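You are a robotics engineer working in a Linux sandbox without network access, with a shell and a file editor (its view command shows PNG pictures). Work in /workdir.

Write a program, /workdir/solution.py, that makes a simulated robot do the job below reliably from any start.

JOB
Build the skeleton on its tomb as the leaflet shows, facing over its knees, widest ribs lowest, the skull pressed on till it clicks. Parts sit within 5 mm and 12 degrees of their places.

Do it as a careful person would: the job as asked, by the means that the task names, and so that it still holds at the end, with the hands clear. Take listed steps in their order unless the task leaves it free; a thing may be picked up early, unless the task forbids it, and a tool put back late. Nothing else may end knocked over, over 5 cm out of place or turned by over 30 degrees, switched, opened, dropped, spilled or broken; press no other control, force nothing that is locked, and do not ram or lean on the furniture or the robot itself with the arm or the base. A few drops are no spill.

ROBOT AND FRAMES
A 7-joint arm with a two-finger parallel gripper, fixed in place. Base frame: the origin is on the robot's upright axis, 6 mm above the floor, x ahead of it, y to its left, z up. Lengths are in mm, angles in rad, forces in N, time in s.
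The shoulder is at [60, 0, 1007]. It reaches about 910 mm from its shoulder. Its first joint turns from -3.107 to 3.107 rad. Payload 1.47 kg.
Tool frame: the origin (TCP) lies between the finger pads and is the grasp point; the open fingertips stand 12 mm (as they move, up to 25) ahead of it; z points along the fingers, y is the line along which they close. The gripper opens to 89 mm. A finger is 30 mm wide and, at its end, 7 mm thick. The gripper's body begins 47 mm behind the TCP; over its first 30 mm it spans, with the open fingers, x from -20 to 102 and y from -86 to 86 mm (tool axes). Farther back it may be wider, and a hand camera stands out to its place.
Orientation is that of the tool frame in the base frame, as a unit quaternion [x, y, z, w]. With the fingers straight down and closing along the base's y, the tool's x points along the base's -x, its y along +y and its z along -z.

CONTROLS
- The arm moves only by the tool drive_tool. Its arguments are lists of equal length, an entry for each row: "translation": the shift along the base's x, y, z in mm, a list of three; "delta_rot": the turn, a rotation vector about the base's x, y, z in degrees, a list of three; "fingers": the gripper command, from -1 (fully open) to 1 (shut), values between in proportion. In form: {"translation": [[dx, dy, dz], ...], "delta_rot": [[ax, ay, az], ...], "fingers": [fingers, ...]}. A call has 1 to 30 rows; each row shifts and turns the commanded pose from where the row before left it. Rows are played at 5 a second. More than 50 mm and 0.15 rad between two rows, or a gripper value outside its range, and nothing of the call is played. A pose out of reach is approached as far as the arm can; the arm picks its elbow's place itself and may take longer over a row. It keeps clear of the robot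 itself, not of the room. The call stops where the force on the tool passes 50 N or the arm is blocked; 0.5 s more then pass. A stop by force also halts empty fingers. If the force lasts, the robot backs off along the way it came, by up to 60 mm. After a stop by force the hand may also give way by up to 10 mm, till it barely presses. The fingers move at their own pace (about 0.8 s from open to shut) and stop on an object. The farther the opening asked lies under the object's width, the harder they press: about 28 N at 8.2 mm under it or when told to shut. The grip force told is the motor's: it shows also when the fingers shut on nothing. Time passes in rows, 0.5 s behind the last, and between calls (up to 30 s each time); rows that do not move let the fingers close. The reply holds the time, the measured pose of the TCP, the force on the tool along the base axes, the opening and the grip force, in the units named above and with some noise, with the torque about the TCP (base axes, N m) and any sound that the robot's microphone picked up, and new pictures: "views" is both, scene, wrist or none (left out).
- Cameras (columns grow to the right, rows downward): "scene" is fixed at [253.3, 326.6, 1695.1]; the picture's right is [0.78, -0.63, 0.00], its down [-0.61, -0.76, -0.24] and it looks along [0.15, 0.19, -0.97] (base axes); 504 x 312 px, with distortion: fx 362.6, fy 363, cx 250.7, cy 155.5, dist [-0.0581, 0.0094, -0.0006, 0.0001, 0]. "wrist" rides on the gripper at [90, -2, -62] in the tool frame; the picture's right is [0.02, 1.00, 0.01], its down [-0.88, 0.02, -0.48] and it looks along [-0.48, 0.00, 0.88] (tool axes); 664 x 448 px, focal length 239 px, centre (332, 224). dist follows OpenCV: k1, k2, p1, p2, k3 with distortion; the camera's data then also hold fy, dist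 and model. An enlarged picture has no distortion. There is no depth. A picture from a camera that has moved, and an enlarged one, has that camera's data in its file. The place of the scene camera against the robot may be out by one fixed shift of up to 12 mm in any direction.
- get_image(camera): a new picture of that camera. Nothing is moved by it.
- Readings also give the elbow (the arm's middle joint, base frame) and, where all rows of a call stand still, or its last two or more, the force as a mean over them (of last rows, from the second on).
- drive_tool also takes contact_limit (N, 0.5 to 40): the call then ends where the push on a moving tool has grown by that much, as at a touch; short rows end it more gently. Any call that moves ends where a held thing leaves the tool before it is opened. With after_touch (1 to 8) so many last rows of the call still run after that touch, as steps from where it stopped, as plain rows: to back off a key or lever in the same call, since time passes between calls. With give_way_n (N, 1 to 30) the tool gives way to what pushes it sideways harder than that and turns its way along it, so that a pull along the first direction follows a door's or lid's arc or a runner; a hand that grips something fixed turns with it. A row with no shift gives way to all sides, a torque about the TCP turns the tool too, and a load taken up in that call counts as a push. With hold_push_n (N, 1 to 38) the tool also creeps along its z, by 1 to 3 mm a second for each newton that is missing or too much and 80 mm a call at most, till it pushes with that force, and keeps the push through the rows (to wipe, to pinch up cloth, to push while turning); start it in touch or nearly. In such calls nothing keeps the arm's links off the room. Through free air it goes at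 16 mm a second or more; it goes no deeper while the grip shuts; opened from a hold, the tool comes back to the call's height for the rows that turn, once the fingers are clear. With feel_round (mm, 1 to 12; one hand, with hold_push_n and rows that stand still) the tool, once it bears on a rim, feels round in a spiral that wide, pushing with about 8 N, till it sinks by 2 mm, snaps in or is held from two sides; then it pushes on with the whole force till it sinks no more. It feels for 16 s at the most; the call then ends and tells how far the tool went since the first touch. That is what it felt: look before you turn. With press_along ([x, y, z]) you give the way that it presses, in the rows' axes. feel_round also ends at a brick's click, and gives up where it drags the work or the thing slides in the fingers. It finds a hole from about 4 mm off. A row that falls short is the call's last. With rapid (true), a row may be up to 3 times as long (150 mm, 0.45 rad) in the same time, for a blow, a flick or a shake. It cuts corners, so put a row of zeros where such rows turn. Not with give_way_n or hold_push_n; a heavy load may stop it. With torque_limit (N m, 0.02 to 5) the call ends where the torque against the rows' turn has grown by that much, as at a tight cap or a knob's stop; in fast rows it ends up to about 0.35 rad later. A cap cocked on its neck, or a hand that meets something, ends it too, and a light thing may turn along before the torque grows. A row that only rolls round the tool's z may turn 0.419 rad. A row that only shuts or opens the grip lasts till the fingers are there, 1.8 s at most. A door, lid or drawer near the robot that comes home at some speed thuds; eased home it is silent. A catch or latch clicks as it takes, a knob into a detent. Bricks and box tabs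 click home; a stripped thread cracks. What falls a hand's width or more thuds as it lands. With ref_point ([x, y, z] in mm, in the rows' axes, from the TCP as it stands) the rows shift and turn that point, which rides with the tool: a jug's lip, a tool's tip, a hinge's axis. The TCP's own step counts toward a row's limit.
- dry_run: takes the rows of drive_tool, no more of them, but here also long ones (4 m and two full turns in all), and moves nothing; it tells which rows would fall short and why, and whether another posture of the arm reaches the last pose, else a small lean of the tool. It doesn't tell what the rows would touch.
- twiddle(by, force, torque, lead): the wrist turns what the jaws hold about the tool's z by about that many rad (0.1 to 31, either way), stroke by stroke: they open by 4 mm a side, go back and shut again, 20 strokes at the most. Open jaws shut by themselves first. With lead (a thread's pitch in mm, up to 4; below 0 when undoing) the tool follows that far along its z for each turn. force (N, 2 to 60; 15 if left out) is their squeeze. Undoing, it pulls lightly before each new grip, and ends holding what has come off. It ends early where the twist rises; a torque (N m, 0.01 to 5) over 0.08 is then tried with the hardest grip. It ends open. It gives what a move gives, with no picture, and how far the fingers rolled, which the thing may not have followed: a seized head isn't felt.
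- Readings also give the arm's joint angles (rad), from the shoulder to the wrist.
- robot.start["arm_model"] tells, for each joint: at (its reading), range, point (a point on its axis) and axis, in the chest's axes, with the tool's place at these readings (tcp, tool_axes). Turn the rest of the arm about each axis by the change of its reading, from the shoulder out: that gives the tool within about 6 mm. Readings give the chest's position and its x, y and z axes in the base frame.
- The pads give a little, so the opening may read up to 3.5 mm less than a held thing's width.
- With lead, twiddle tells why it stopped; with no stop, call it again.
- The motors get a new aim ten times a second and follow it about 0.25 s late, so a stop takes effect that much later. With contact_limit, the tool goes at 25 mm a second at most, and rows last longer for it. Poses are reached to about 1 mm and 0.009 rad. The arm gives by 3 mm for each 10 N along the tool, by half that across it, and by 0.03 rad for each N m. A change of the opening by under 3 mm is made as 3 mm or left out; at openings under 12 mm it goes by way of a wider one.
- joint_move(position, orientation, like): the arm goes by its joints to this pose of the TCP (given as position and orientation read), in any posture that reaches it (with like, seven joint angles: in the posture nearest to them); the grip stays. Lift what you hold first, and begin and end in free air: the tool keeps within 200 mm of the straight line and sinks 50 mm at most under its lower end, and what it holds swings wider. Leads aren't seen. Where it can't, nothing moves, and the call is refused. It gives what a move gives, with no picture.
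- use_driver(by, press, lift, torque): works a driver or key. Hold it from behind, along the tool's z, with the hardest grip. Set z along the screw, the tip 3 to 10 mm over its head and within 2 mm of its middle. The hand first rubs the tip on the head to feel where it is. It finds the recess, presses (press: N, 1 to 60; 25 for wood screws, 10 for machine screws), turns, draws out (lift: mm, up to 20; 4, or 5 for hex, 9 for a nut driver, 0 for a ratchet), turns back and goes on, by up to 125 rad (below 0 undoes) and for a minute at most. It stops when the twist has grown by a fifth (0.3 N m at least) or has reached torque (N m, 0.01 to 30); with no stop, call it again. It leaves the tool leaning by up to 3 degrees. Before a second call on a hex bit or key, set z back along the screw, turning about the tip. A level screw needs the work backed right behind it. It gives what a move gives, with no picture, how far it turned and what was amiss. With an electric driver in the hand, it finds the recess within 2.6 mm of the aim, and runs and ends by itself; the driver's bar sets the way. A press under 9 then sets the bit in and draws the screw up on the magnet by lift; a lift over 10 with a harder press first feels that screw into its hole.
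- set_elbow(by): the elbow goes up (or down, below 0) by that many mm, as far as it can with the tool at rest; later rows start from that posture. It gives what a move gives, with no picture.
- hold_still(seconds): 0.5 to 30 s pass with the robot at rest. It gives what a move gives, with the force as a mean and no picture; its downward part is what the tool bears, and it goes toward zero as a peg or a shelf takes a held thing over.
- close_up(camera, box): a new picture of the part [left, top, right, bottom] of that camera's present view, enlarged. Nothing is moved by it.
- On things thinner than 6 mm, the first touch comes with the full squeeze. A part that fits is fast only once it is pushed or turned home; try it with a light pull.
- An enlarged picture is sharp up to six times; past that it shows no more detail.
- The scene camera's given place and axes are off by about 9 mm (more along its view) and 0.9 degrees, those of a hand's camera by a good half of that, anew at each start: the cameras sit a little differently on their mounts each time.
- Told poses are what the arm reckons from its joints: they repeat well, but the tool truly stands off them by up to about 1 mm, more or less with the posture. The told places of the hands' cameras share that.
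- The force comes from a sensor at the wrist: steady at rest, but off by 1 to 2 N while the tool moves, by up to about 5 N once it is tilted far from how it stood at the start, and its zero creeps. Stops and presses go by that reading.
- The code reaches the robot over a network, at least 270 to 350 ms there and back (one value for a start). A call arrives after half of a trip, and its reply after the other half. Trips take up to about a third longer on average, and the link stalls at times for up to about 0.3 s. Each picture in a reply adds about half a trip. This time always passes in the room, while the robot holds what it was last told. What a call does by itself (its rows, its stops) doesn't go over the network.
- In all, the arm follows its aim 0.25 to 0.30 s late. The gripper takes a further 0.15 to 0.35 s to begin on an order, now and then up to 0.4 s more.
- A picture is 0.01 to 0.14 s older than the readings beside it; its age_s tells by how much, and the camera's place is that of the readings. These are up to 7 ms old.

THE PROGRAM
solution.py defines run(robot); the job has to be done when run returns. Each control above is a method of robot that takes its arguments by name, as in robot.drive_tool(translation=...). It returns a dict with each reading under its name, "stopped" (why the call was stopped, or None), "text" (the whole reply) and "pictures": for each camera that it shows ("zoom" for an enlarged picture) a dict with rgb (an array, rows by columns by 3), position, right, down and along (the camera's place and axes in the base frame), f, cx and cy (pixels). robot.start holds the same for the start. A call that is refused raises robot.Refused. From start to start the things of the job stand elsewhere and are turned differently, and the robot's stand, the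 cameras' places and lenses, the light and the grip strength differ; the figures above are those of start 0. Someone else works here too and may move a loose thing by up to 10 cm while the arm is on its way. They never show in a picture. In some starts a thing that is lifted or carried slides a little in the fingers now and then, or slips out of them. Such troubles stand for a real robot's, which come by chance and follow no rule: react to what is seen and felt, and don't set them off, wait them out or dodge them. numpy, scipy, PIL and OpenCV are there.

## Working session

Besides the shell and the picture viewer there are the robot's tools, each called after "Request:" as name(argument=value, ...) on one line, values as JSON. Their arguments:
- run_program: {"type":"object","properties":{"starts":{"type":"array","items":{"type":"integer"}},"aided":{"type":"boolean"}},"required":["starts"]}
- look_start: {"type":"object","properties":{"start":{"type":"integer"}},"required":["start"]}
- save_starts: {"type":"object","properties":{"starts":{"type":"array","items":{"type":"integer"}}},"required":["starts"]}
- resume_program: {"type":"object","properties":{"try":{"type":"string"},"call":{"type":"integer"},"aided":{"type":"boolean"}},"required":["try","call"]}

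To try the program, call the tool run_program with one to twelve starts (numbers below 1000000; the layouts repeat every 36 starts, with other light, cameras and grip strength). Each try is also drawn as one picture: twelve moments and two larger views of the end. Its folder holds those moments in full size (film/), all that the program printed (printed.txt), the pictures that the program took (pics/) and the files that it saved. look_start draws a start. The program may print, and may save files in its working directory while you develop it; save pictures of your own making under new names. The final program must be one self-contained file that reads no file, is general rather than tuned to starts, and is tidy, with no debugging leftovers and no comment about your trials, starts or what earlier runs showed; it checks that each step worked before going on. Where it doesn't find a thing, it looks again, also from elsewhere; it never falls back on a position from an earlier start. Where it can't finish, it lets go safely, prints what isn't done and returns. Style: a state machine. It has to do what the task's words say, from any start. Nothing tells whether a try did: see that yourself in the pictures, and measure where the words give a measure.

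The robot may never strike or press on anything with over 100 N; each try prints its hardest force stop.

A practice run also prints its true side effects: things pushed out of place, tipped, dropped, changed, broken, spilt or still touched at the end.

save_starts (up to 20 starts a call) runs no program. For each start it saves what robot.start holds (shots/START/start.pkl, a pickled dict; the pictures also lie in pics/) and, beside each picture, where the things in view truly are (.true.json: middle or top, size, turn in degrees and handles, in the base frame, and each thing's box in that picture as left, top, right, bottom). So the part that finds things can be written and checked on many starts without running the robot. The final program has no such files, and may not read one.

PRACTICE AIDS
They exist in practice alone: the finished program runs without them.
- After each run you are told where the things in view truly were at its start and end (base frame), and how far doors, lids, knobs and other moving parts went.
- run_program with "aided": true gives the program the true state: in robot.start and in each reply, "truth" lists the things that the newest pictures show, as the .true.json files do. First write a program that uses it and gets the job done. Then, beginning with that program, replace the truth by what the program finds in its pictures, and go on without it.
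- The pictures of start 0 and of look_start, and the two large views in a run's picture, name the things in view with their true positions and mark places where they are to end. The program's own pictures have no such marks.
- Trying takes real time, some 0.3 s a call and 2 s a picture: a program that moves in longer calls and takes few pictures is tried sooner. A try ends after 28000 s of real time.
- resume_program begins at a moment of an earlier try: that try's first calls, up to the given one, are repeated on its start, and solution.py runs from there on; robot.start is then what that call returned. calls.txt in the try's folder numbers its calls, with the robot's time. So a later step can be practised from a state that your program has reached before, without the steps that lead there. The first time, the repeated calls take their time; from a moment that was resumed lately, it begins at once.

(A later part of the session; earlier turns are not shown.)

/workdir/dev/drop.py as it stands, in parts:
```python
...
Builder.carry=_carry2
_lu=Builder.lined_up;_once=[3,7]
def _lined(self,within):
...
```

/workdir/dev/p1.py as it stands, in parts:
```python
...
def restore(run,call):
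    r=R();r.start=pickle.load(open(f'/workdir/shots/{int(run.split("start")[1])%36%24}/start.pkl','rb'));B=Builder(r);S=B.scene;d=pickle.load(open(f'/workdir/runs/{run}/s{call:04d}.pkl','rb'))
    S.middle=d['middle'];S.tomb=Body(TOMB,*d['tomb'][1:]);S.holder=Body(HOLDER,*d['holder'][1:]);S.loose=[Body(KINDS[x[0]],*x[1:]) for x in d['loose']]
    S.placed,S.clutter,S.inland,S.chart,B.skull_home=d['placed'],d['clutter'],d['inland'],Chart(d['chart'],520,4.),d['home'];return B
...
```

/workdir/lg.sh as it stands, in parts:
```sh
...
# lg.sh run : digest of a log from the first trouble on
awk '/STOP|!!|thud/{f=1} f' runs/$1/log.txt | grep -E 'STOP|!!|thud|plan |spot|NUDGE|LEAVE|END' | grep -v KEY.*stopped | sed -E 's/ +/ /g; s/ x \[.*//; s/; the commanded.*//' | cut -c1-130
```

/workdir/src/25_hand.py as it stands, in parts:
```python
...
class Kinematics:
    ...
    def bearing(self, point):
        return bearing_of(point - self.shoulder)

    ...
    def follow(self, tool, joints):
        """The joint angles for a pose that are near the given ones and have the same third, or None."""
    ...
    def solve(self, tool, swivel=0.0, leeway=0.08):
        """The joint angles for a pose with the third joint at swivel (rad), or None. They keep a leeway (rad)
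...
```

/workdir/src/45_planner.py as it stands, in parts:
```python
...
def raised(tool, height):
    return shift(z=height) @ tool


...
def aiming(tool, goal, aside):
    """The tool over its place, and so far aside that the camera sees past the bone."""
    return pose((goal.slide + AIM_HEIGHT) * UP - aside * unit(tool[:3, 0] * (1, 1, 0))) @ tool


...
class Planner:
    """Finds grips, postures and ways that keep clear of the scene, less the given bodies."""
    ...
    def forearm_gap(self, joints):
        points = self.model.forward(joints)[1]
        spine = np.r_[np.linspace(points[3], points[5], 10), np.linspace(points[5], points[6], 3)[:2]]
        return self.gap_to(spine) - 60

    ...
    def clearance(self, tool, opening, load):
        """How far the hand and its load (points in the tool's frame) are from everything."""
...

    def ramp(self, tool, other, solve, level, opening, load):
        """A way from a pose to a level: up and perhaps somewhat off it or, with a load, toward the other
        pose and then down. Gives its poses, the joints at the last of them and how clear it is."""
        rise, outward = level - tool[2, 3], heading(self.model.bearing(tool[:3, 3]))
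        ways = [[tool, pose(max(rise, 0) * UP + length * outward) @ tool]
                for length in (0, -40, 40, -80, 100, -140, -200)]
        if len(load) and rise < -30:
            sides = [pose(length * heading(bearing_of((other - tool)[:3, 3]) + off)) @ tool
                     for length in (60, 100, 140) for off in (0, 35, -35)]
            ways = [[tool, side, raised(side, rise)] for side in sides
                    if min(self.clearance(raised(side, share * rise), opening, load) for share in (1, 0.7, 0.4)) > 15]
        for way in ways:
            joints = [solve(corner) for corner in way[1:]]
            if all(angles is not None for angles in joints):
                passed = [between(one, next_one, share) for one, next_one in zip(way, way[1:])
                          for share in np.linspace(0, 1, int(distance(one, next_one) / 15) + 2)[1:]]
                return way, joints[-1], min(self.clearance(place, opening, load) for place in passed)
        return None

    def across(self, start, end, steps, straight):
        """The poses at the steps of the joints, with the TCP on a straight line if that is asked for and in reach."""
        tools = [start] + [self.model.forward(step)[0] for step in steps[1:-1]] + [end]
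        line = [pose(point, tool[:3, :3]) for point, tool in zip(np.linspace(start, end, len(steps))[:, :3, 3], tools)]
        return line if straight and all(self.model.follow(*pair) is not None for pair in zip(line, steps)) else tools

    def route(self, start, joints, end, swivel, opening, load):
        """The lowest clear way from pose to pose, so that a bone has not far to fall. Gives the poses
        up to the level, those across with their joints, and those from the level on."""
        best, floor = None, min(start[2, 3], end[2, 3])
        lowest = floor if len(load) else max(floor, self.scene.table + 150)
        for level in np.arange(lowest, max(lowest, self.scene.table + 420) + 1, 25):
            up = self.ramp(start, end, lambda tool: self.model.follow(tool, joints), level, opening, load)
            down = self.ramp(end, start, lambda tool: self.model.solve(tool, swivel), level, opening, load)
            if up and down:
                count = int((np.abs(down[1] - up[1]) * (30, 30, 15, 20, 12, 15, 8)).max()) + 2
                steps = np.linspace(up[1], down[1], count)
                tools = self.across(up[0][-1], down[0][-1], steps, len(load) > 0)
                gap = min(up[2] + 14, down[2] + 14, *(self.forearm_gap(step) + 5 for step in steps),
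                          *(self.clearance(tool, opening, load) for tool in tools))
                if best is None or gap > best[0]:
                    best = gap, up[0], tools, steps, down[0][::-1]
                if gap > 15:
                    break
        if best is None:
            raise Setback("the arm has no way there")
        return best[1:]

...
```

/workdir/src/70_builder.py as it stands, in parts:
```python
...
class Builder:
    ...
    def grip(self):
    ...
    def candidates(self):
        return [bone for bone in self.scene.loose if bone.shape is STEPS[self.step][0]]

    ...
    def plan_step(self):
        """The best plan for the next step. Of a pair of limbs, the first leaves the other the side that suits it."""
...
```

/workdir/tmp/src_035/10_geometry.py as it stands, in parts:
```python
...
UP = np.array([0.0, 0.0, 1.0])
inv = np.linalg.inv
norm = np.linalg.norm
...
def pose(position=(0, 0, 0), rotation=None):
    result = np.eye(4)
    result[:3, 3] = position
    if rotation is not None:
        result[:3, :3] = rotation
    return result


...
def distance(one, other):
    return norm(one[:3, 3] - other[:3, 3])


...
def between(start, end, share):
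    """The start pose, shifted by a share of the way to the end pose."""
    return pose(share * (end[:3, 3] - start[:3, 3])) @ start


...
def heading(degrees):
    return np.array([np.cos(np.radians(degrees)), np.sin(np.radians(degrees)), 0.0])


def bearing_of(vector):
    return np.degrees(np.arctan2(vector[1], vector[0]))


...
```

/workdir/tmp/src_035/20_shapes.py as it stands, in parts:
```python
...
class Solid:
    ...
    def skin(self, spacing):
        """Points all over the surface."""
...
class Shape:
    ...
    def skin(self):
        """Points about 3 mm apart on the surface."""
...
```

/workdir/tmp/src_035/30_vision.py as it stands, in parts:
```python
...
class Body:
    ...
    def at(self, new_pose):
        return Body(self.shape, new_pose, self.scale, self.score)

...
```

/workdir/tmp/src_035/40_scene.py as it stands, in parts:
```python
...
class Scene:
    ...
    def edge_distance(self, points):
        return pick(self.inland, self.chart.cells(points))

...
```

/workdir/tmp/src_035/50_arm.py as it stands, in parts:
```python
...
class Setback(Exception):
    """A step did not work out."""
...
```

```bash
cd /workdir && grep -n -A16 'def skull_shape' src/22_kit.py; ls runs/038_start13/pics | tail -22 | tr '\n' ' '; python3 - <<'E'
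import json,glob,numpy as np
for s in (12,13,14,16,19,23):
    F=sorted(glob.glob(f'/workdir/runs/038_start{s}/pics/*_wrist.json'))[9:11]
    for f in F[:2 if s in(13,19) else 1]:
        d=json.load(open(f));p=np.array(d.get('position',d.get('pos',[0,0,0])));a=np.array(d['along']);x=-a*[1,1,0];x/=np.linalg.norm(x)
        print(s,f[-14:],(p-90*x).round(),round(np.degrees(np.arctan2(x[1],x[0]))))
E
cat > dev/q2.py <<'E'
from p1 import *
for run in sorted(glob.glob('/workdir/runs/03[57]_*')):
    run=run.split('/')[-1]
    for f in sorted(glob.glob(f'/workdir/runs/{run}/s0*.pkl')):
        B=restore(run,int(f[-8:-4]));S=B.scene
        if S.step==9 and B.candidates(): break
    else: continue
    p=B.plan_step();a=raised(p.bone.pose@p.grip.tool,20);b=aiming(p.goal.pose@p.grip.tool,p.goal,p.aside);S.loose.remove(p.bone);t=time.time()
    up,tools,J,down=Planner(B.arm,S).route(a,B.arm.model.solve(a,p.pick_swivel),b,p.place_swivel,p.grip.width,p.bone.at(inv(p.grip.tool)).skin()[::3])
    print(run,f'level {tools[0][2,3]-a[2,3]+20:.0f} low {distance(tools[0],tools[-1]):.0f} high {norm((down[0]-down[-1])[:2,3]):.0f} edge {S.edge_distance(down[0][None,:3,3])[0]:.0f} {time.time()-t:.1f}s',flush=True)
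E
cd dev; python3 q2.py
```

```text
76:def skull_shape():
77-    solids = [ball(CRANIUM, (20.3, 21.75, 19)), drum(0, 0, 0, 14, 9.4),
78-              Solid(((0, -11.4, 5.6), (13.25, 12.8, 5.6)), ((0, -10.9, 0), (11.6, 12.0, 0)))]
79-    rims = [dark_oval((0, -22.85, 17.55), (1.85, 2.55), 0, 9), bore(0, 0, 3.8)[1]]
80-    for side in (1, -1):
81-        solids.append(ball((side * 12.4, -16, 18), 6.0))
82-        rims.append(dark_oval((side * 8.75, -21.85, 27.6), (5.35, 5.85), side * 26.5, -3.5))
83-    return Shape(solids, rims)
84-
85-
86-class Hold(NamedTuple):
87-    """A point between the pads, the line they close along, a cost, and how far the tips may reach past the point."""
88-    point: tuple
89-    line: tuple
90-    cost: float = 0.0
91-    depth: float = 14.0
92-
214_zoom.json 214_zoom.png 218_zoom.json 218_zoom.png 228_wrist.json 228_wrist.png 229_scene.json 229_scene.png 230_zoom.json 230_zoom.png 234_zoom.json 234_zoom.png 244_wrist.json 244_wrist.png 245_scene.json 245_scene.png 246_zoom.json 246_zoom.png 250_zoom.json 250_zoom.png 254_zoom.json 254_zoom.png 12 126_wrist.json [ 276.  439. 1073.] 90
13 152_wrist.json [ 110.  581. 1071.] 106
13 178_wrist.json [  75.  570. 1071.] 163
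14 130_wrist.json [ 137.  489. 1068.] 86
16 126_wrist.json [ 168.  614. 1069.] -25
19 128_wrist.json [ 101.  596. 1065.] -159
19 156_wrist.json [  74.  583. 1064.] 41
23 129_wrist.json [ 532.  336. 1074.] 65
035_start36 level 95 low 58 high 100 edge 124 0.5s
035_start38 level 45 low 60 high 140 edge 179 0.1s
035_start40 level 70 low 304 high 140 edge 131 0.3s
035_start43 level 70 low 87 high 140 edge 257 0.3s
035_start48 level 20 low 2 high 140 edge 153 0.1s
035_start49 level 95 low 165 high 60 edge 203 0.3s
035_start50 level 70 low 132 high 140 edge 107 0.3s
035_start51 level 95 low 145 high 60 edge 161 0.4s
035_start52 level 220 low 369 high 0 edge 203 0.6s
035_start53 level 20 low 91 high 100 edge 144 0.1s
037_start40 level 70 low 305 high 140 edge 131 0.2s
037_start47 level 95 low 87 high 60 edge 175 0.4s
037_start51 level 95 low 144 high 60 edge 161 0.4s
037_start54 level 120 low 31 high 100 edge 125 0.5s
037_start55 level 20 low 83 high 140 edge 227 0.1s
037_start56 level 20 low 120 high 140 edge 175 0.1s
037_start57 level 20 low 157 high 140 edge 79 0.1s
037_start58 level 220 low 28 high 0 edge 224 0.3s
037_start59 level 120 low 186 high 60 edge 161 0.3s
037_start72 level 70 low 93 high 140 edge 122 0.4s
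```

```bash
cd /workdir && cp -r src tmp/src_037 && python3 - <<'E'
p='src/45_planner.py';s=open(p).read()
a=s.index('    def ramp(self');b=s.index('    def across(self')
s=s[:a]+'''    def ramps(self, tool, other, solve, level, opening, load):
        """Ways from a pose to a level: up and perhaps somewhat off it or, with a load, toward the other
        pose and then down. Gives the poses of each, the joints at the last of them and how clear it is."""
        rise, outward, span = level - tool[2, 3], heading(self.model.bearing(tool[:3, 3])), (other - tool)[:3, 3]
        ways = [[tool, pose(max(rise, 0) * UP + length * outward) @ tool]
                for length in (0, -40, 40, -80, 100, -140, -200)]
        if descends := len(load) and rise < -30:
            lengths = np.unique(np.minimum((60, 100, 140, 190, 250), norm(span[:2])))
            sides = [pose(length * heading(bearing_of(span) + off)) @ tool
                     for length in lengths for off in (0, 25, -25, 50, -50)]
            ways = [[tool, side, raised(side, rise)] for side in sides
                    if all(self.clearance(raised(side, share * rise), opening, load) > 15 for share in (1, 0.7, 0.4))]
        for way in ways:
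            joints = [solve(corner) for corner in way[1:]]
            if all(angles is not None for angles in joints):
                passed = [between(one, next_one, share) for one, next_one in zip(way, way[1:])
                          for share in np.linspace(0, 1, int(distance(one, next_one) / 15) + 2)[1:]]
                yield way, joints[-1], min(self.clearance(place, opening, load) for place in passed)
                if not descends:
                    return

'''+s[b:]
a=s.index('            up = self.ramp(start');b=s.index('        if best is None:\n            raise Setback("the arm has no way')
s=s[:a]+'''            ups = self.ramps(start, end, lambda tool: self.model.follow(tool, joints), level, opening, load)
            downs = self.ramps(end, start, lambda tool: self.model.solve(tool, swivel), level, opening, load)
            for up, down in itertools.product(ups, downs):
                count = int((np.abs(down[1] - up[1]) * (30, 30, 15, 20, 12, 15, 8)).max()) + 2
                steps = np.linspace(up[1], down[1], count)
                tools = self.across(up[0][-1], down[0][-1], steps, len(load) > 0)
                gap = min(up[2] + 14, down[2] + 14, *(self.forearm_gap(step) + 5 for step in steps),
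                          *(self.clearance(tool, opening, load) for tool in tools))
                if best is None or gap > best[0]:
                    best = gap, up[0], tools, steps, down[0][::-1]
                if gap > 15:
                    return best[1:]
'''+s[b:]
open(p,'w').write(s)
E
cd dev; python3 q2.py
```

```text
035_start36 level 45 low 69 high 158 edge 89 1.3s
035_start38 level 45 low 118 high 100 edge 242 0.9s
035_start40 level 20 low 249 high 190 edge 112 0.3s
035_start43 level 20 low 97 high 190 edge 217 0.2s
035_start48 level 20 low 2 high 140 edge 153 0.2s
035_start49 level 45 low 173 high 140 edge 96 0.6s
035_start50 level 20 low 30 high 190 edge 107 0.3s
035_start51 level 20 low 65 high 140 edge 127 0.4s
035_start52 level 45 low 283 high 250 edge 64 0.6s
035_start53 level 20 low 75 high 100 edge 127 0.3s
037_start40 level 20 low 250 high 190 edge 110 0.2s
037_start47 level 95 low 79 high 60 edge 175 0.6s
037_start51 level 20 low 64 high 140 edge 127 0.3s
037_start54 level 95 low 0 high 131 edge 96 0.7s
037_start55 level 20 low 83 high 140 edge 227 0.3s
037_start56 level 20 low 120 high 140 edge 175 0.3s
037_start57 level 20 low 136 high 140 edge 90 0.3s
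037_start58 level 95 low 52 high 61 edge 193 0.2s
037_start59 level 20 low 0 high 232 edge 138 0.2s
037_start72 level 70 low 69 high 140 edge 105 1.5s
```

```bash
cd /workdir && cp tmp/src_037/45_planner.py src/45_planner.py && diff -rq src tmp/src_037; sed -i 's/^_SETS=.*/_SETS=[[1,3,6,11],[0,2,8,10],[1,4,7,11],[0,4,8,11],[2,3,5,10]]/; s/_once=\[3,7\]/_once=[]/' dev/drop.py && ./mk.sh dev/dbg.py dev/drop.py && tail -3 solution.py | cut -c1-80
```

```text
    global _rng
    seed=int(abs(robot.start['position'][0])*10);_rng=np.random.default_rng(seed
    _run2(_Dropper(robot))
```

Request:
run_program(starts=[73,75,77,78,80,81,82,86], aided=true)

```text
start 73: the program ran to its end; ended at 1567 s after 751 calls; force stops 0; side effects: none; picture: runs/039_start73/film.png
truly, at the start (base frame, mm): stone tomb middle [257.0, 416.0, 831.0], turned -26.0 degrees; pelvis middle [435.0, 271.0, 746.0], turned 153.0 degrees; vertebra middle [447.0, 565.0, 741.0], turned -20.0 degrees; vertebra middle [235.0, 349.0, 741.0], turned 122.0 degrees; wide rib ring middle [539.0, 483.0, 743.0], turned -63.0 degrees; middle rib ring middle [471.0, 403.0, 743.0], turned 92.0 degrees; narrow rib ring middle [331.0, 322.0, 743.0], turned -84.0 degrees; shoulder bone middle [354.0, 515.0, 742.0], turned 61.0 degrees; skeleton leg middle [148.0, 626.0, 783.0], turned -46.0 degrees; skeleton arm middle [223.0, 668.0, 838.0], turned -46.0 degrees; skeleton leg middle [184.0, 589.0, 783.0], turned -46.0 degrees; skeleton arm middle [258.0, 701.0, 838.0], turned -46.0 degrees; skull middle [303.0, 544.0, 760.0], turned -134.0 degrees; limb holder middle [226.0, 665.0, 773.0], turned -46.0 degrees
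truly, at the end (base frame, mm): stone tomb middle [257.0, 416.0, 831.0], turned -26.0 degrees; pelvis middle [435.0, 271.0, 746.0], turned 153.0 degrees; vertebra middle [447.0, 565.0, 741.0], turned -20.0 degrees; wide rib ring middle [539.0, 483.0, 743.0], turned -63.0 degrees; middle rib ring middle [471.0, 403.0, 743.0], turned 92.0 degrees; narrow rib ring middle [331.0, 322.0, 743.0], turned -84.0 degrees; shoulder bone middle [354.0, 515.0, 742.0], turned 61.0 degrees; skeleton leg middle [255.0, 360.0, 783.0], turned -26.0 degrees; skeleton arm middle [222.0, 670.0, 838.0], turned -48.0 degrees; skeleton leg middle [107.0, 514.0, 743.0], turned 101.0 degrees; skeleton arm middle [257.0, 702.0, 838.0], turned -48.0 degrees; skull middle [303.0, 544.0, 760.0], turned -134.0 degrees; limb holder middle [224.0, 666.0, 773.0], turned -48.0 degrees; pumpkin knob middle [134.0, 716.0, 750.0], turned -172.0 degrees; battery candle middle [25.0, 808.0, 771.0], turned 94.0 degrees; lantern roof middle [225.0, 866.0, 766.0], turned -47.0 degrees
CARRY: the bone has slipped out
LEAVE: the leg is no longer as it was
LEAVE: the leg is no longer as it was
Not done: leg, pelvis, vertebra, vertebra, wide rib ring, middle rib ring, narrow rib ring, shoulder bone, skull, arm, arm, the skull's click

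start 75: the program ran to its end; ended at 1853 s after 1007 calls; force stops 0; side effects: none; picture: runs/039_start75/film.png
truly, at the start (base frame, mm): stone tomb middle [284.0, 417.0, 825.0], turned -58.0 degrees; pelvis middle [408.0, 513.0, 746.0], turned -96.0 degrees; vertebra middle [477.0, 409.0, 742.0], turned -109.0 degrees; vertebra middle [299.0, 252.0, 742.0], turned 137.0 degrees; wide rib ring middle [528.0, 339.0, 743.0], turned 163.0 degrees; middle rib ring middle [359.0, 538.0, 743.0], turned 35.0 degrees; narrow rib ring middle [180.0, 327.0, 743.0], turned 127.0 degrees; shoulder bone middle [399.0, 283.0, 743.0], turned 172.0 degrees; skeleton leg middle [189.0, 527.0, 781.0], turned -34.0 degrees; skeleton arm middle [249.0, 580.0, 831.0], turned -34.0 degrees; skeleton leg middle [229.0, 501.0, 781.0], turned -34.0 degrees; skeleton arm middle [273.0, 616.0, 831.0], turned -34.0 degrees; skull middle [138.0, 437.0, 759.0], turned -166.0 degrees; limb holder middle [252.0, 577.0, 771.0], turned -34.0 degrees; battery candle middle [68.0, 749.0, 770.0], turned 79.0 degrees; pumpkin knob middle [164.0, 719.0, 750.0], turned -177.0 degrees
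truly, at the end (base frame, mm): stone tomb middle [284.0, 417.0, 825.0], turned -58.0 degrees; pelvis middle [297.0, 424.0, 816.0], turned -58.0 degrees; vertebra middle [297.0, 424.0, 831.0], turned 122.0 degrees; vertebra middle [296.0, 425.0, 842.0], turned 33.0 degrees; wide rib ring middle [285.0, 417.0, 854.0], turned -58.0 degrees; middle rib ring middle [286.0, 418.0, 868.0], turned -58.0 degrees; narrow rib ring middle [287.0, 419.0, 882.0], turned -58.0 degrees; shoulder bone middle [297.0, 425.0, 896.0], turned -58.0 degrees; skeleton leg middle [234.0, 410.0, 781.0], turned -58.0 degrees; skeleton arm middle [267.0, 472.0, 928.0], turned 122.0 degrees; skeleton leg middle [255.0, 375.0, 781.0], turned -58.0 degrees; skeleton arm middle [326.0, 377.0, 928.0], turned -58.0 degrees; skull middle [294.0, 423.0, 926.0], turned -59.0 degrees; skeleton leaflet middle [520.0, 620.0, 878.0], turned -41.0 degrees; limb holder middle [251.0, 577.0, 771.0], turned -33.0 degrees; light switch rocker middle [847.0, 696.0, 1189.0], turned to 7.0 degrees (shut -7.0, open 7.0)
truly, parts that move: light switch rocker turns from -7 (shut) to 7 (open) degrees: 7 at the start, 7 to 7 on the way, 7 at the end
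CARRY: the bone has slipped out
CARRY: the bone has slipped out
CARRY: the bone has slipped out
CARRY: the bone has slipped out
APPROACH: the arm is no longer as it was
LEAVE: the arm is no longer as it was
All bones are on the tomb and the skull has clicked.

start 77: the program ran to its end; ended at 1853 s after 1009 calls; force stops 0; side effects: none; picture: runs/039_start77/film.png
truly, at the start (base frame, mm): stone tomb middle [510.0, 379.0, 829.0], turned 101.0 degrees; pelvis middle [272.0, 305.0, 750.0], turned 58.0 degrees; vertebra middle [466.0, 214.0, 746.0], turned -34.0 degrees; vertebra middle [464.0, 498.0, 746.0], turned 94.0 degrees; wide rib ring middle [186.0, 595.0, 747.0], turned 150.0 degrees; middle rib ring middle [310.0, 242.0, 747.0], turned -44.0 degrees; narrow rib ring middle [537.0, 271.0, 747.0], turned 5.0 degrees; shoulder bone middle [349.0, 323.0, 747.0], turned -35.0 degrees; skeleton leg middle [240.0, 464.0, 785.0], turned -38.0 degrees; skeleton arm middle [303.0, 512.0, 836.0], turned -38.0 degrees; skeleton leg middle [277.0, 435.0, 785.0], turned -38.0 degrees; skeleton arm middle [331.0, 547.0, 836.0], turned -38.0 degrees; skull middle [161.0, 437.0, 763.0], turned -74.0 degrees
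truly, at the end (base frame, mm): stone tomb middle [510.0, 379.0, 829.0], turned 101.0 degrees; pelvis middle [496.0, 376.0, 820.0], turned -79.0 degrees; vertebra middle [496.0, 376.0, 846.0], turned 101.0 degrees; vertebra middle [496.0, 376.0, 836.0], turned 101.0 degrees; wide rib ring middle [510.0, 378.0, 859.0], turned 101.0 degrees; middle rib ring middle [509.0, 378.0, 873.0], turned -79.0 degrees; narrow rib ring middle [507.0, 378.0, 887.0], turned 101.0 degrees; shoulder bone middle [496.0, 376.0, 900.0], turned -79.0 degrees; skeleton leg middle [552.0, 409.0, 785.0], turned 101.0 degrees; skeleton arm middle [485.0, 431.0, 933.0], turned 101.0 degrees; skeleton leg middle [560.0, 367.0, 785.0], turned 101.0 degrees; skeleton arm middle [507.0, 321.0, 933.0], turned -79.0 degrees; skull middle [499.0, 377.0, 931.0], turned 102.0 degrees
CARRY: the bone has slipped out
APPROACH: the vertebra is no longer as it was
CARRY: the bone has slipped out
CARRY: the bone has slipped out
All bones are on the tomb and the skull has clicked.

start 78: the program ran to its end; ended at 1259 s after 679 calls; force stops 0; side effects: none; picture: runs/039_start78/film.png
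truly, at the start (base frame, mm): stone tomb middle [436.0, 419.0, 842.0], turned -63.0 degrees; pelvis middle [534.0, 498.0, 760.0], turned 60.0 degrees; vertebra middle [361.0, 341.0, 755.0], turned 16.0 degrees; vertebra middle [420.0, 114.0, 755.0], turned 130.0 degrees; wide rib ring middle [496.0, 241.0, 757.0], turned -6.0 degrees; middle rib ring middle [417.0, 185.0, 757.0], turned 160.0 degrees; narrow rib ring middle [397.0, 267.0, 757.0], turned 169.0 degrees; shoulder bone middle [647.0, 311.0, 756.0], turned -8.0 degrees; skeleton leg middle [302.0, 569.0, 796.0], turned -71.0 degrees; skeleton arm middle [384.0, 576.0, 849.0], turned -71.0 degrees; skeleton leg middle [318.0, 522.0, 796.0], turned -71.0 degrees; skeleton arm middle [427.0, 591.0, 849.0], turned -71.0 degrees; skull middle [255.0, 418.0, 773.0], turned -162.0 degrees
truly, at the end (base frame, mm): stone tomb middle [436.0, 419.0, 842.0], turned -63.0 degrees; pelvis middle [449.0, 426.0, 833.0], turned -63.0 degrees; vertebra middle [449.0, 426.0, 860.0], turned -63.0 degrees; vertebra middle [449.0, 426.0, 849.0], turned -66.0 degrees; wide rib ring middle [436.0, 419.0, 873.0], turned -63.0 degrees; middle rib ring middle [437.0, 420.0, 888.0], turned -63.0 degrees; narrow rib ring middle [439.0, 421.0, 902.0], turned -63.0 degrees; shoulder bone middle [449.0, 426.0, 916.0], turned 117.0 degrees; skeleton leg middle [382.0, 416.0, 796.0], turned -63.0 degrees; skeleton arm middle [423.0, 478.0, 950.0], turned 116.0 degrees; skeleton leg middle [402.0, 378.0, 796.0], turned -63.0 degrees; skeleton arm middle [475.0, 373.0, 950.0], turned -63.0 degrees; skull middle [446.0, 424.0, 948.0], turned -63.0 degrees; limb holder middle [384.0, 572.0, 786.0], turned -71.0 degrees; battery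 candle middle [223.0, 686.0, 788.0], turned 143.0 degrees; pumpkin knob middle [289.0, 695.0, 765.0], turned 163.0 degrees
CARRY: the bone has slipped out
CARRY: the bone has slipped out
CARRY: the bone has slipped out
All bones are on the tomb and the skull has clicked.

start 80: the program ran to its end; ended at 1992 s after 1079 calls; force stops 0; side effects: none; picture: runs/039_start80/film.png
truly, at the start (base frame, mm): stone tomb middle [351.0, 459.0, 834.0], turned -135.0 degrees; pelvis middle [432.0, 181.0, 758.0], turned 113.0 degrees; vertebra middle [476.0, 225.0, 754.0], turned 11.0 degrees; vertebra middle [447.0, 245.0, 754.0], turned -65.0 degrees; wide rib ring middle [314.0, 246.0, 755.0], turned 67.0 degrees; middle rib ring middle [403.0, 318.0, 755.0], turned -14.0 degrees; narrow rib ring middle [186.0, 410.0, 755.0], turned -136.0 degrees; shoulder bone middle [501.0, 413.0, 755.0], turned 55.0 degrees; skeleton leg middle [237.0, 524.0, 791.0], turned -20.0 degrees; skeleton arm middle [280.0, 587.0, 840.0], turned -20.0 degrees; skeleton leg middle [281.0, 509.0, 791.0], turned -20.0 degrees; skeleton arm middle [295.0, 627.0, 840.0], turned -20.0 degrees; skull middle [99.0, 565.0, 771.0], turned -17.0 degrees
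truly, at the end (base frame, mm): stone tomb middle [373.0, 437.0, 834.0], turned -134.0 degrees; pelvis middle [382.0, 428.0, 825.0], turned -134.0 degrees; vertebra middle [382.0, 428.0, 840.0], turned 136.0 degrees; wide rib ring middle [373.0, 437.0, 862.0], turned -134.0 degrees; middle rib ring middle [373.0, 437.0, 876.0], turned -134.0 degrees; narrow rib ring middle [375.0, 436.0, 889.0], turned -133.0 degrees; shoulder bone middle [382.0, 428.0, 902.0], turned -134.0 degrees; skeleton leg middle [327.0, 454.0, 791.0], turned -134.0 degrees; skeleton arm middle [419.0, 467.0, 933.0], turned 46.0 degrees; skeleton leg middle [354.0, 483.0, 792.0], turned -134.0 degrees; skeleton arm middle [345.0, 389.0, 933.0], turned -134.0 degrees; skull middle [381.0, 430.0, 932.0], turned -135.0 degrees; limb holder middle [284.0, 585.0, 782.0], turned -20.0 degrees; pumpkin knob middle [213.0, 635.0, 763.0], turned 122.0 degrees; battery candle middle [144.0, 720.0, 783.0], turned 90.0 degrees; lantern roof middle [255.0, 776.0, 779.0], turned -58.0 degrees
CARRY: the bone has slipped out
LEAVE: the leg is no longer as it was
CARRY: the bone has slipped out
APPROACH: the narrow rib ring is no longer as it was
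CARRY: the bone has slipped out
All bones are on the tomb and the skull has clicked.

start 81: the program ran to its end; ended at 2395 s after 1314 calls; force stops 1, the hardest at 67 N; side effects: none; picture: runs/039_start81/film.png
truly, at the start (base frame, mm): stone tomb middle [325.0, 357.0, 818.0], turned -91.0 degrees; pelvis middle [387.0, 505.0, 745.0], turned -121.0 degrees; vertebra middle [429.0, 502.0, 740.0], turned -73.0 degrees; vertebra middle [192.0, 309.0, 740.0], turned -137.0 degrees; wide rib ring middle [508.0, 264.0, 742.0], turned -22.0 degrees; middle rib ring middle [371.0, 237.0, 742.0], turned 147.0 degrees; narrow rib ring middle [392.0, 161.0, 742.0], turned -57.0 degrees; shoulder bone middle [491.0, 375.0, 741.0], turned -105.0 degrees; skeleton leg middle [158.0, 459.0, 777.0], turned -56.0 degrees; skeleton arm middle [228.0, 483.0, 824.0], turned -56.0 degrees; skeleton leg middle [183.0, 422.0, 777.0], turned -56.0 degrees; skeleton arm middle [262.0, 506.0, 824.0], turned -56.0 degrees; skull middle [269.0, 592.0, 757.0], turned 158.0 degrees; limb holder middle [230.0, 480.0, 768.0], turned -56.0 degrees
truly, at the end (base frame, mm): stone tomb middle [335.0, 361.0, 818.0], turned -87.0 degrees; pelvis middle [348.0, 362.0, 810.0], turned 94.0 degrees; vertebra middle [348.0, 362.0, 824.0], turned 4.0 degrees; vertebra middle [348.0, 362.0, 834.0], turned 95.0 degrees; wide rib ring middle [335.0, 361.0, 845.0], turned -86.0 degrees; middle rib ring middle [336.0, 361.0, 858.0], turned -85.0 degrees; narrow rib ring middle [338.0, 361.0, 871.0], turned -85.0 degrees; shoulder bone middle [348.0, 362.0, 884.0], turned 94.0 degrees; skeleton leg middle [292.0, 340.0, 777.0], turned -87.0 degrees; skeleton arm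 middle [351.0, 310.0, 914.0], turned -89.0 degrees; skeleton leg middle [290.0, 379.0, 777.0], turned -87.0 degrees; skeleton arm middle [344.0, 413.0, 914.0], turned 94.0 degrees; skull middle [397.0, 575.0, 755.0], turned -141.0 degrees; skeleton leaflet middle [574.0, 640.0, 867.0], turned -57.0 degrees; limb holder middle [231.0, 479.0, 768.0], turned -55.0 degrees
CARRY: the bone has slipped out
CARRY: the bone has slipped out
CARRY: the bone has slipped out
CARRY: the bone has slipped out
NUDGE: the hand was stopped on its way
Not confirmed: the skull is not seen in its place.
All bones are on the tomb and the skull has clicked.

start 82: the program ran to its end; ended at 1580 s after 810 calls; force stops 0; side effects: none; picture: runs/039_start82/film.png
truly, at the start (base frame, mm): stone tomb middle [367.0, 444.0, 837.0], turned -137.0 degrees; pelvis middle [247.0, 347.0, 751.0], turned 22.0 degrees; vertebra middle [462.0, 414.0, 746.0], turned 123.0 degrees; vertebra middle [135.0, 384.0, 746.0], turned 123.0 degrees; wide rib ring middle [335.0, 255.0, 748.0], turned 81.0 degrees; middle rib ring middle [472.0, 302.0, 748.0], turned 135.0 degrees; narrow rib ring middle [485.0, 469.0, 748.0], turned 43.0 degrees; shoulder bone middle [442.0, 216.0, 747.0], turned -8.0 degrees; skeleton leg middle [245.0, 511.0, 788.0], turned -39.0 degrees; skeleton arm middle [314.0, 562.0, 844.0], turned -39.0 degrees; skeleton leg middle [285.0, 478.0, 788.0], turned -39.0 degrees; skeleton arm middle [344.0, 599.0, 844.0], turned -39.0 degrees; skull middle [94.0, 542.0, 765.0], turned 16.0 degrees; limb holder middle [317.0, 559.0, 778.0], turned -39.0 degrees; pumpkin knob middle [154.0, 628.0, 755.0], turned 107.0 degrees
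truly, at the end (base frame, mm): stone tomb middle [383.0, 408.0, 837.0], turned -110.0 degrees; pelvis middle [398.0, 403.0, 827.0], turned -110.0 degrees; vertebra middle [398.0, 403.0, 855.0], turned -20.0 degrees; vertebra middle [398.0, 403.0, 843.0], turned 164.0 degrees; wide rib ring middle [383.0, 408.0, 869.0], turned -110.0 degrees; middle rib ring middle [385.0, 407.0, 884.0], turned -110.0 degrees; narrow rib ring middle [386.0, 407.0, 899.0], turned -110.0 degrees; shoulder bone middle [398.0, 402.0, 914.0], turned -110.0 degrees; skeleton leg middle [328.0, 404.0, 788.0], turned -110.0 degrees; skeleton arm middle [377.0, 345.0, 948.0], turned -110.0 degrees; skeleton leg middle [343.0, 447.0, 788.0], turned -110.0 degrees; skeleton arm middle [418.0, 459.0, 948.0], turned 70.0 degrees; skull middle [395.0, 404.0, 947.0], turned -111.0 degrees; limb holder middle [317.0, 559.0, 778.0], turned -39.0 degrees; pumpkin knob middle [154.0, 628.0, 755.0], turned 107.0 degrees; lantern roof middle [241.0, 802.0, 771.0], turned -59.0 degrees
CARRY: the bone has slipped out
CARRY: the bone has slipped out
APPROACH: the middle rib ring is no longer as it was
CARRY: the bone has slipped out
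All bones are on the tomb and the skull has clicked.

start 86: the program ran to its end; ended at 1932 s after 1095 calls; force stops 0; side effects: none; picture: runs/039_start86/film.png
truly, at the start (base frame, mm): stone tomb middle [359.0, 424.0, 833.0], turned -114.0 degrees; pelvis middle [437.0, 400.0, 749.0], turned -144.0 degrees; vertebra middle [531.0, 396.0, 744.0], turned -107.0 degrees; vertebra middle [381.0, 167.0, 744.0], turned 177.0 degrees; wide rib ring middle [212.0, 312.0, 745.0], turned -32.0 degrees; middle rib ring middle [557.0, 348.0, 745.0], turned -100.0 degrees; narrow rib ring middle [446.0, 244.0, 745.0], turned -102.0 degrees; shoulder bone middle [312.0, 220.0, 745.0], turned -68.0 degrees; skeleton leg middle [197.0, 603.0, 786.0], turned -48.0 degrees; skeleton arm middle [273.0, 641.0, 840.0], turned -48.0 degrees; skeleton leg middle [231.0, 564.0, 786.0], turned -48.0 degrees; skeleton arm middle [308.0, 672.0, 840.0], turned -48.0 degrees; skull middle [178.0, 419.0, 763.0], turned -179.0 degrees; limb holder middle [276.0, 638.0, 775.0], turned -48.0 degrees; battery candle middle [115.0, 768.0, 775.0], turned 148.0 degrees; pumpkin knob middle [212.0, 735.0, 753.0], turned 172.0 degrees
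truly, at the end (base frame, mm): stone tomb middle [359.0, 424.0, 833.0], turned -114.0 degrees; pelvis middle [372.0, 418.0, 823.0], turned 67.0 degrees; vertebra middle [372.0, 418.0, 840.0], turned 66.0 degrees; vertebra middle [438.0, 258.0, 749.0], turned 33.0 degrees; wide rib ring middle [212.0, 312.0, 745.0], turned -32.0 degrees; middle rib ring middle [557.0, 348.0, 745.0], turned -100.0 degrees; narrow rib ring middle [456.0, 239.0, 745.0], turned -101.0 degrees; shoulder bone middle [312.0, 220.0, 745.0], turned -68.0 degrees; skeleton leg middle [322.0, 465.0, 786.0], turned -114.0 degrees; skeleton arm middle [273.0, 641.0, 840.0], turned -48.0 degrees; skeleton leg middle [304.0, 423.0, 786.0], turned -114.0 degrees; skeleton arm middle [308.0, 672.0, 840.0], turned -48.0 degrees; skull middle [178.0, 419.0, 763.0], turned -179.0 degrees; limb holder middle [276.0, 637.0, 775.0], turned -48.0 degrees; battery candle middle [115.0, 768.0, 775.0], turned 148.0 degrees; pumpkin knob middle [212.0, 735.0, 753.0], turned 172.0 degrees
CARRY: the bone has slipped out
CARRY: the bone has slipped out
CHOOSE: no vertebra is found
CHOOSE: no vertebra is found
CHOOSE: no vertebra is found
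CHOOSE: no vertebra is found
Not done: vertebra, wide rib ring, middle rib ring, narrow rib ring, shoulder bone, skull, arm, arm, the skull's click
```

```bash
cd /workdir && L=runs/039_start81/log.txt; n=$(grep -n 'plan skull' $L | head -1 | cut -d: -f1); tail -n +$n $L | awk '/plan arm/{exit}1' | grep -vE 'fitted' | awk '/SURVEY/{s=1} /CHOOSE/{s=0} !(s&&/travel/)' | sed -E 's/ +/ /g; s/; the commanded.*//; s/the force on the tool changed by as much as was asked/LIMIT/' | cut -c1-210 | head -90
```

```text
 plan skull w 37.1 mid [ 0. 0. 10.2] lean 5/5 sw 0.0/0.0 aside 28 to 9 cost 0.72 x [ 0. -1. 0.1]
[1453s c798] APPROACH step 9
 travel [338. 357. 958.] -> [268. 586. 827.] lean 5 (0.0,) want [ 1.23 0.6 0. 1.64 -0. 0.81 0.04] got [ 1.22 0.6 0.01 1.64 -0.01 0.81 0.04] c801
 fit#175 measure_loose skull 0.88 d [-0.2 0.5 0.2] r [ 0. 0. -0.5] 
[1461s c802] GRIP step 9
 drive True err [-0.5 0.4 -0.2] F [-0.7 0.2 0.8] op 47.9
 drive True err [-0.3 0.6 0.1] F [-0.7 0. 2.1] op 37.2
[1469s c805] CARRY step 9
 travel [270. 591. 791.] -> [365. 355. 949.] lean 5 (0.0,) want [ 0.83 0.06 0. 2.02 0.07 1.13 -2.33] got [ 0.87 0.06 -0.04 2.02 0.07 1.12 -2.33] c810
[1481s c810] AIM step 9
 fit#178 measure_box tomb 0.92 d [0.7 0.7 0. ] r [0. 0. 0.1] 
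[1481s c812] INSERT step 9
 drive True err [-0.2 -0.5 -0.1] F [-1.8 0.5 0.6] op 37.2
 KEY c819 stopped in row 4 : LIMIT
 drive False err [-0.3 -0.2 3.8] F [-3.6 -1.7 7.2] op 37.2
 KEY c820 stopped in row 3 : LIMIT
 drive False err [-0.3 0. 3.8] F [-3.4 -1.8 7.4] op 37.2
[1493s c820] RELEASE step 9
 drive True err [-0.3 0. 0. ] F [-0.7 0.4 0.7] op 43.7
 fit#183 release skull 0.89 d [ 0. -0.3 3.4] r [-0.2 0.2 -0.2] 
[1498s c823] CHOOSE step 10
[1498s c823] PRESS step 10
 travel [341. 357. 984.] -> [339. 357. 983.] lean 0 () want [ 0.91 -0.06 0. 2.07 -0. 1.14 0. ] got [ 0.81 -0.06 0.1 2.06 0.01 1.14 -0.01] c826
 drive True err [0.4 0.4 2.7] F [-1.8 -0.8 5.3] op 0.0
 KEY c831 heard : snap
[1520s c833] CHOOSE step 10
```

View /workdir/runs/039_start81/film.png

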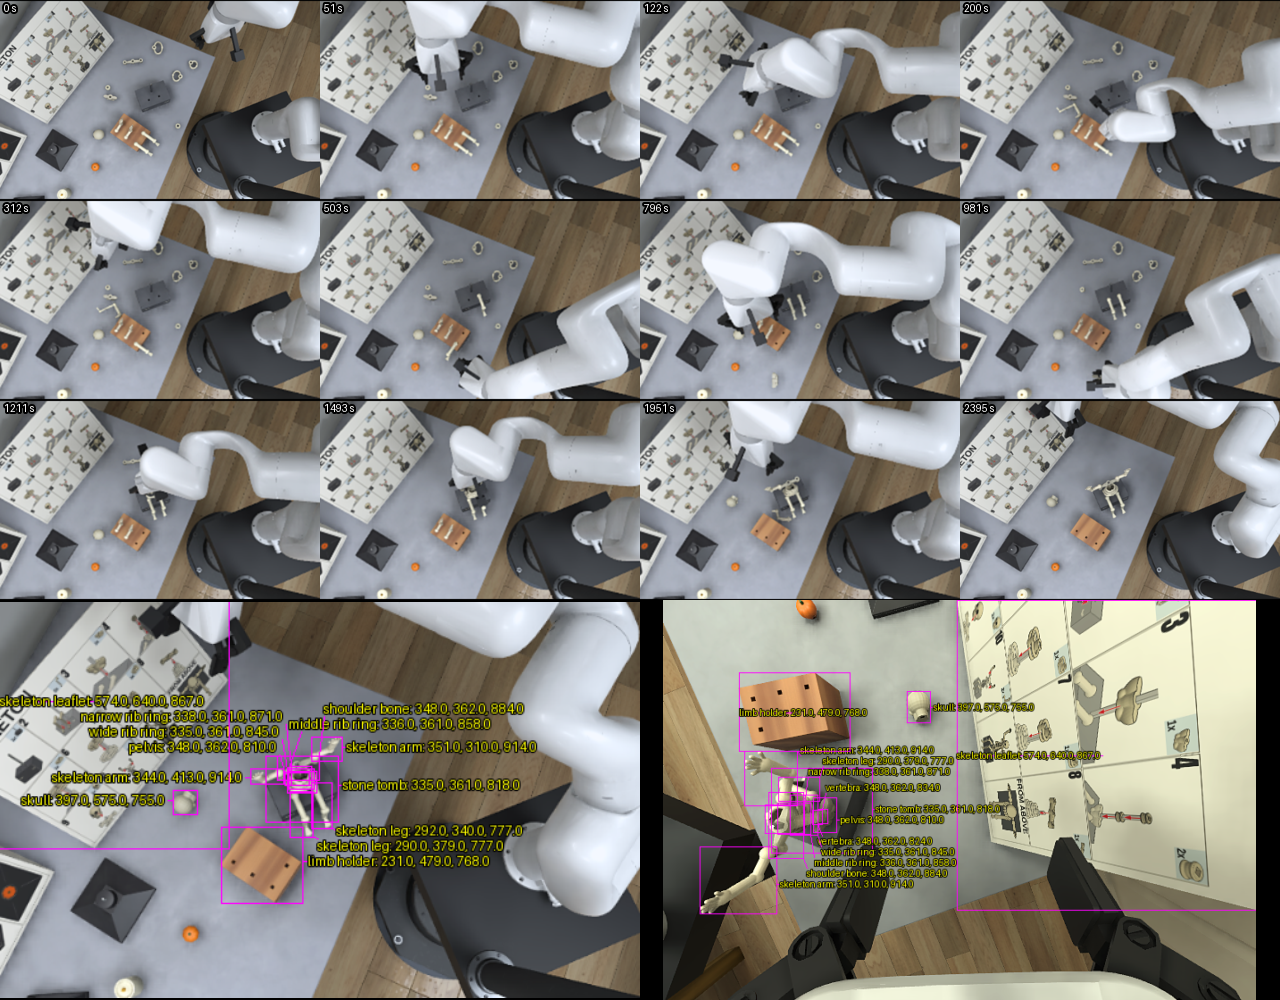

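```bash
cd /workdir && L=runs/039_start81/log.txt; grep -B12 -A8 'hand was stopped' $L | sed -E 's/ +/ /g; s/; the commanded.*//' | cut -c1-260; grep -E 'NUDGE' $L; grep -A12 INSPECT $L | grep -E 'fit#' | head -3 | cut -c1-100; sed -n '62,114p' src/25_hand.py
```

```text
 drive True err [0. 0.1 0.5] F [-0.8 -0.3 0.6] op 8.7
[1748s c969] RELEASE step 10
 drive True err [-0.1 0.3 -0. ] F [-0.8 -0.4 0.5] op 16.0
 fit#302 release arm 0.64 d [-1.4 1.3 -0.7] r [3.1 1.4 1. ] 
[1753s c972] CHOOSE step 10
[1753s c972] NUDGE step 10
 STOP stopped in row 9: the force on the tool passed its limit at 67 N (the readings are from after the stop)
 KEY c975 heard : pop, thud
 KEY c975 stops so far : 1, the hardest at 67 N
 KEY c975 stopped in row 9 : the force on the tool passed its limit at 67 N (the readings are from after the stop)
 drive False err [ 1.4 10.8 71.2] F [-1.7 0.4 6.1] op 0.0
 travel [337. 453. 982.] -> [355. 448. 815.] lean 40 (0.0,) want [0.84 0.94 0. 1.1 0.32 1.72 2.01] got [0.84 0.85 0.02 1.05 0.3 1.8 2.05] c975
 !! Setback('the hand was stopped on its way')
 cpu 15.8
[1776s c975] RECOVER step 10
 KEY c976 stops so far : 1, the hardest at 67 N
 drive True err [-0.9 -0.7 1.6] F [-2.6 -1. 4.4] op 0.0
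 KEY c977 stops so far : 1, the hardest at 67 N
 drive True err [-0.2 1.6 5.6] F [-1.8 0. 8.1] op 28.8
 KEY c978 stops so far : 1, the hardest at 67 N
[1783s c978] SURVEY step 10
[1753s c972] NUDGE step 10
[1830s c1012] NUDGE step 10
[1983s c1089] NUDGE step 10
[2123s c1162] NUDGE step 10
    def bearing(self, point):
        return bearing_of(point - self.shoulder)

    def reach(self, points):
        return norm((points - self.shoulder)[..., :2], axis=-1)

    def forward(self, joints):
        """The tool's pose, and a point on each joint's axis and its direction."""
        angles = (joints - self.zero)[:, None, None]
        turns = np.eye(3) + np.sin(angles) * self.crosses + (1 - np.cos(angles)) * (self.crosses @ self.crosses)
        rotation, offset, points, axes = np.eye(3), np.zeros(3), [], []
        for point, axis, joint in zip(self.points, self.axes, turns):
            points.append(rotation @ point + offset)
            axes.append(rotation @ axis)
            rotation = rotation @ joint
            offset = points[-1] - rotation @ point
        return pose(offset, rotation) @ self.tool, np.array(points), np.array(axes)

    def follow(self, tool, joints):
        """The joint angles for a pose that are near the given ones and have the same third, or None."""
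        joints, free = np.array(joints), [0, 1, 3, 4, 5, 6]
        joints[3] = max(joints[3], 0.7)
        for _ in range(25):
            now, points, axes = self.forward(joints)
            error = np.r_[(tool[:3, 3] - now[:3, 3]) / 300, np.radians(rotation_between(now, tool))]
            if np.abs(error).max() < 1e-3:
                return joints if joints[3] > 0.55 else None
            slopes = np.c_[np.cross(axes, now[:3, 3] - points) / 300, axes][free]
            step = np.linalg.solve(slopes @ slopes.T + 1e-3 * np.eye(6), slopes @ error)
            joints[free] += step * min(1.0, 0.5 / np.abs(step).max())
        return None

    def solve(self, tool, swivel=0.0, leeway=0.08):
        """The joint angles for a pose with the third joint at swivel (rad), or None. They keep a leeway (rad)
        to the ends of their ranges, the elbow bent, and the hand off the robot's stand."""
        wrist = apply(tool, (0, 0, -247))
        bearing, (x, y, z) = self.bearing(wrist), (self.shoulder - wrist) @ tool[:3, :3]
        if np.hypot(np.hypot(x, y) - 76, z) > 647 or self.reach(wrist) < 190 or self.reach(tool[:3, 3]) < 240:
            return None
        roll = wrap(bearing - np.degrees(np.arctan2(tool[0, 1], -tool[1, 1])))
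        joints = self.follow(tool, (np.radians(bearing) - 0.6 * swivel, 0.3 + 0.6 * abs(swivel), swivel,
                                    1.5, -0.8 * swivel, 1.3, np.radians(roll)))
        if joints is None or max(abs(joints[0]), np.radians(abs(bearing))) > 1.85 or joints[3] < 0.62:
            return None
        joints[6] = np.radians(wrap(np.degrees(joints[6])))
        return joints if min((joints - self.low).min(), (self.high - joints).min()) > leeway else None


def hand_pose(position, camera_side, tilt=0.0):
    """The tool pointing down, its camera toward a heading and then raised by a tilt."""
    return standing(position, camera_side) @ turn("y", -tilt) @ turn("x", 180)
```

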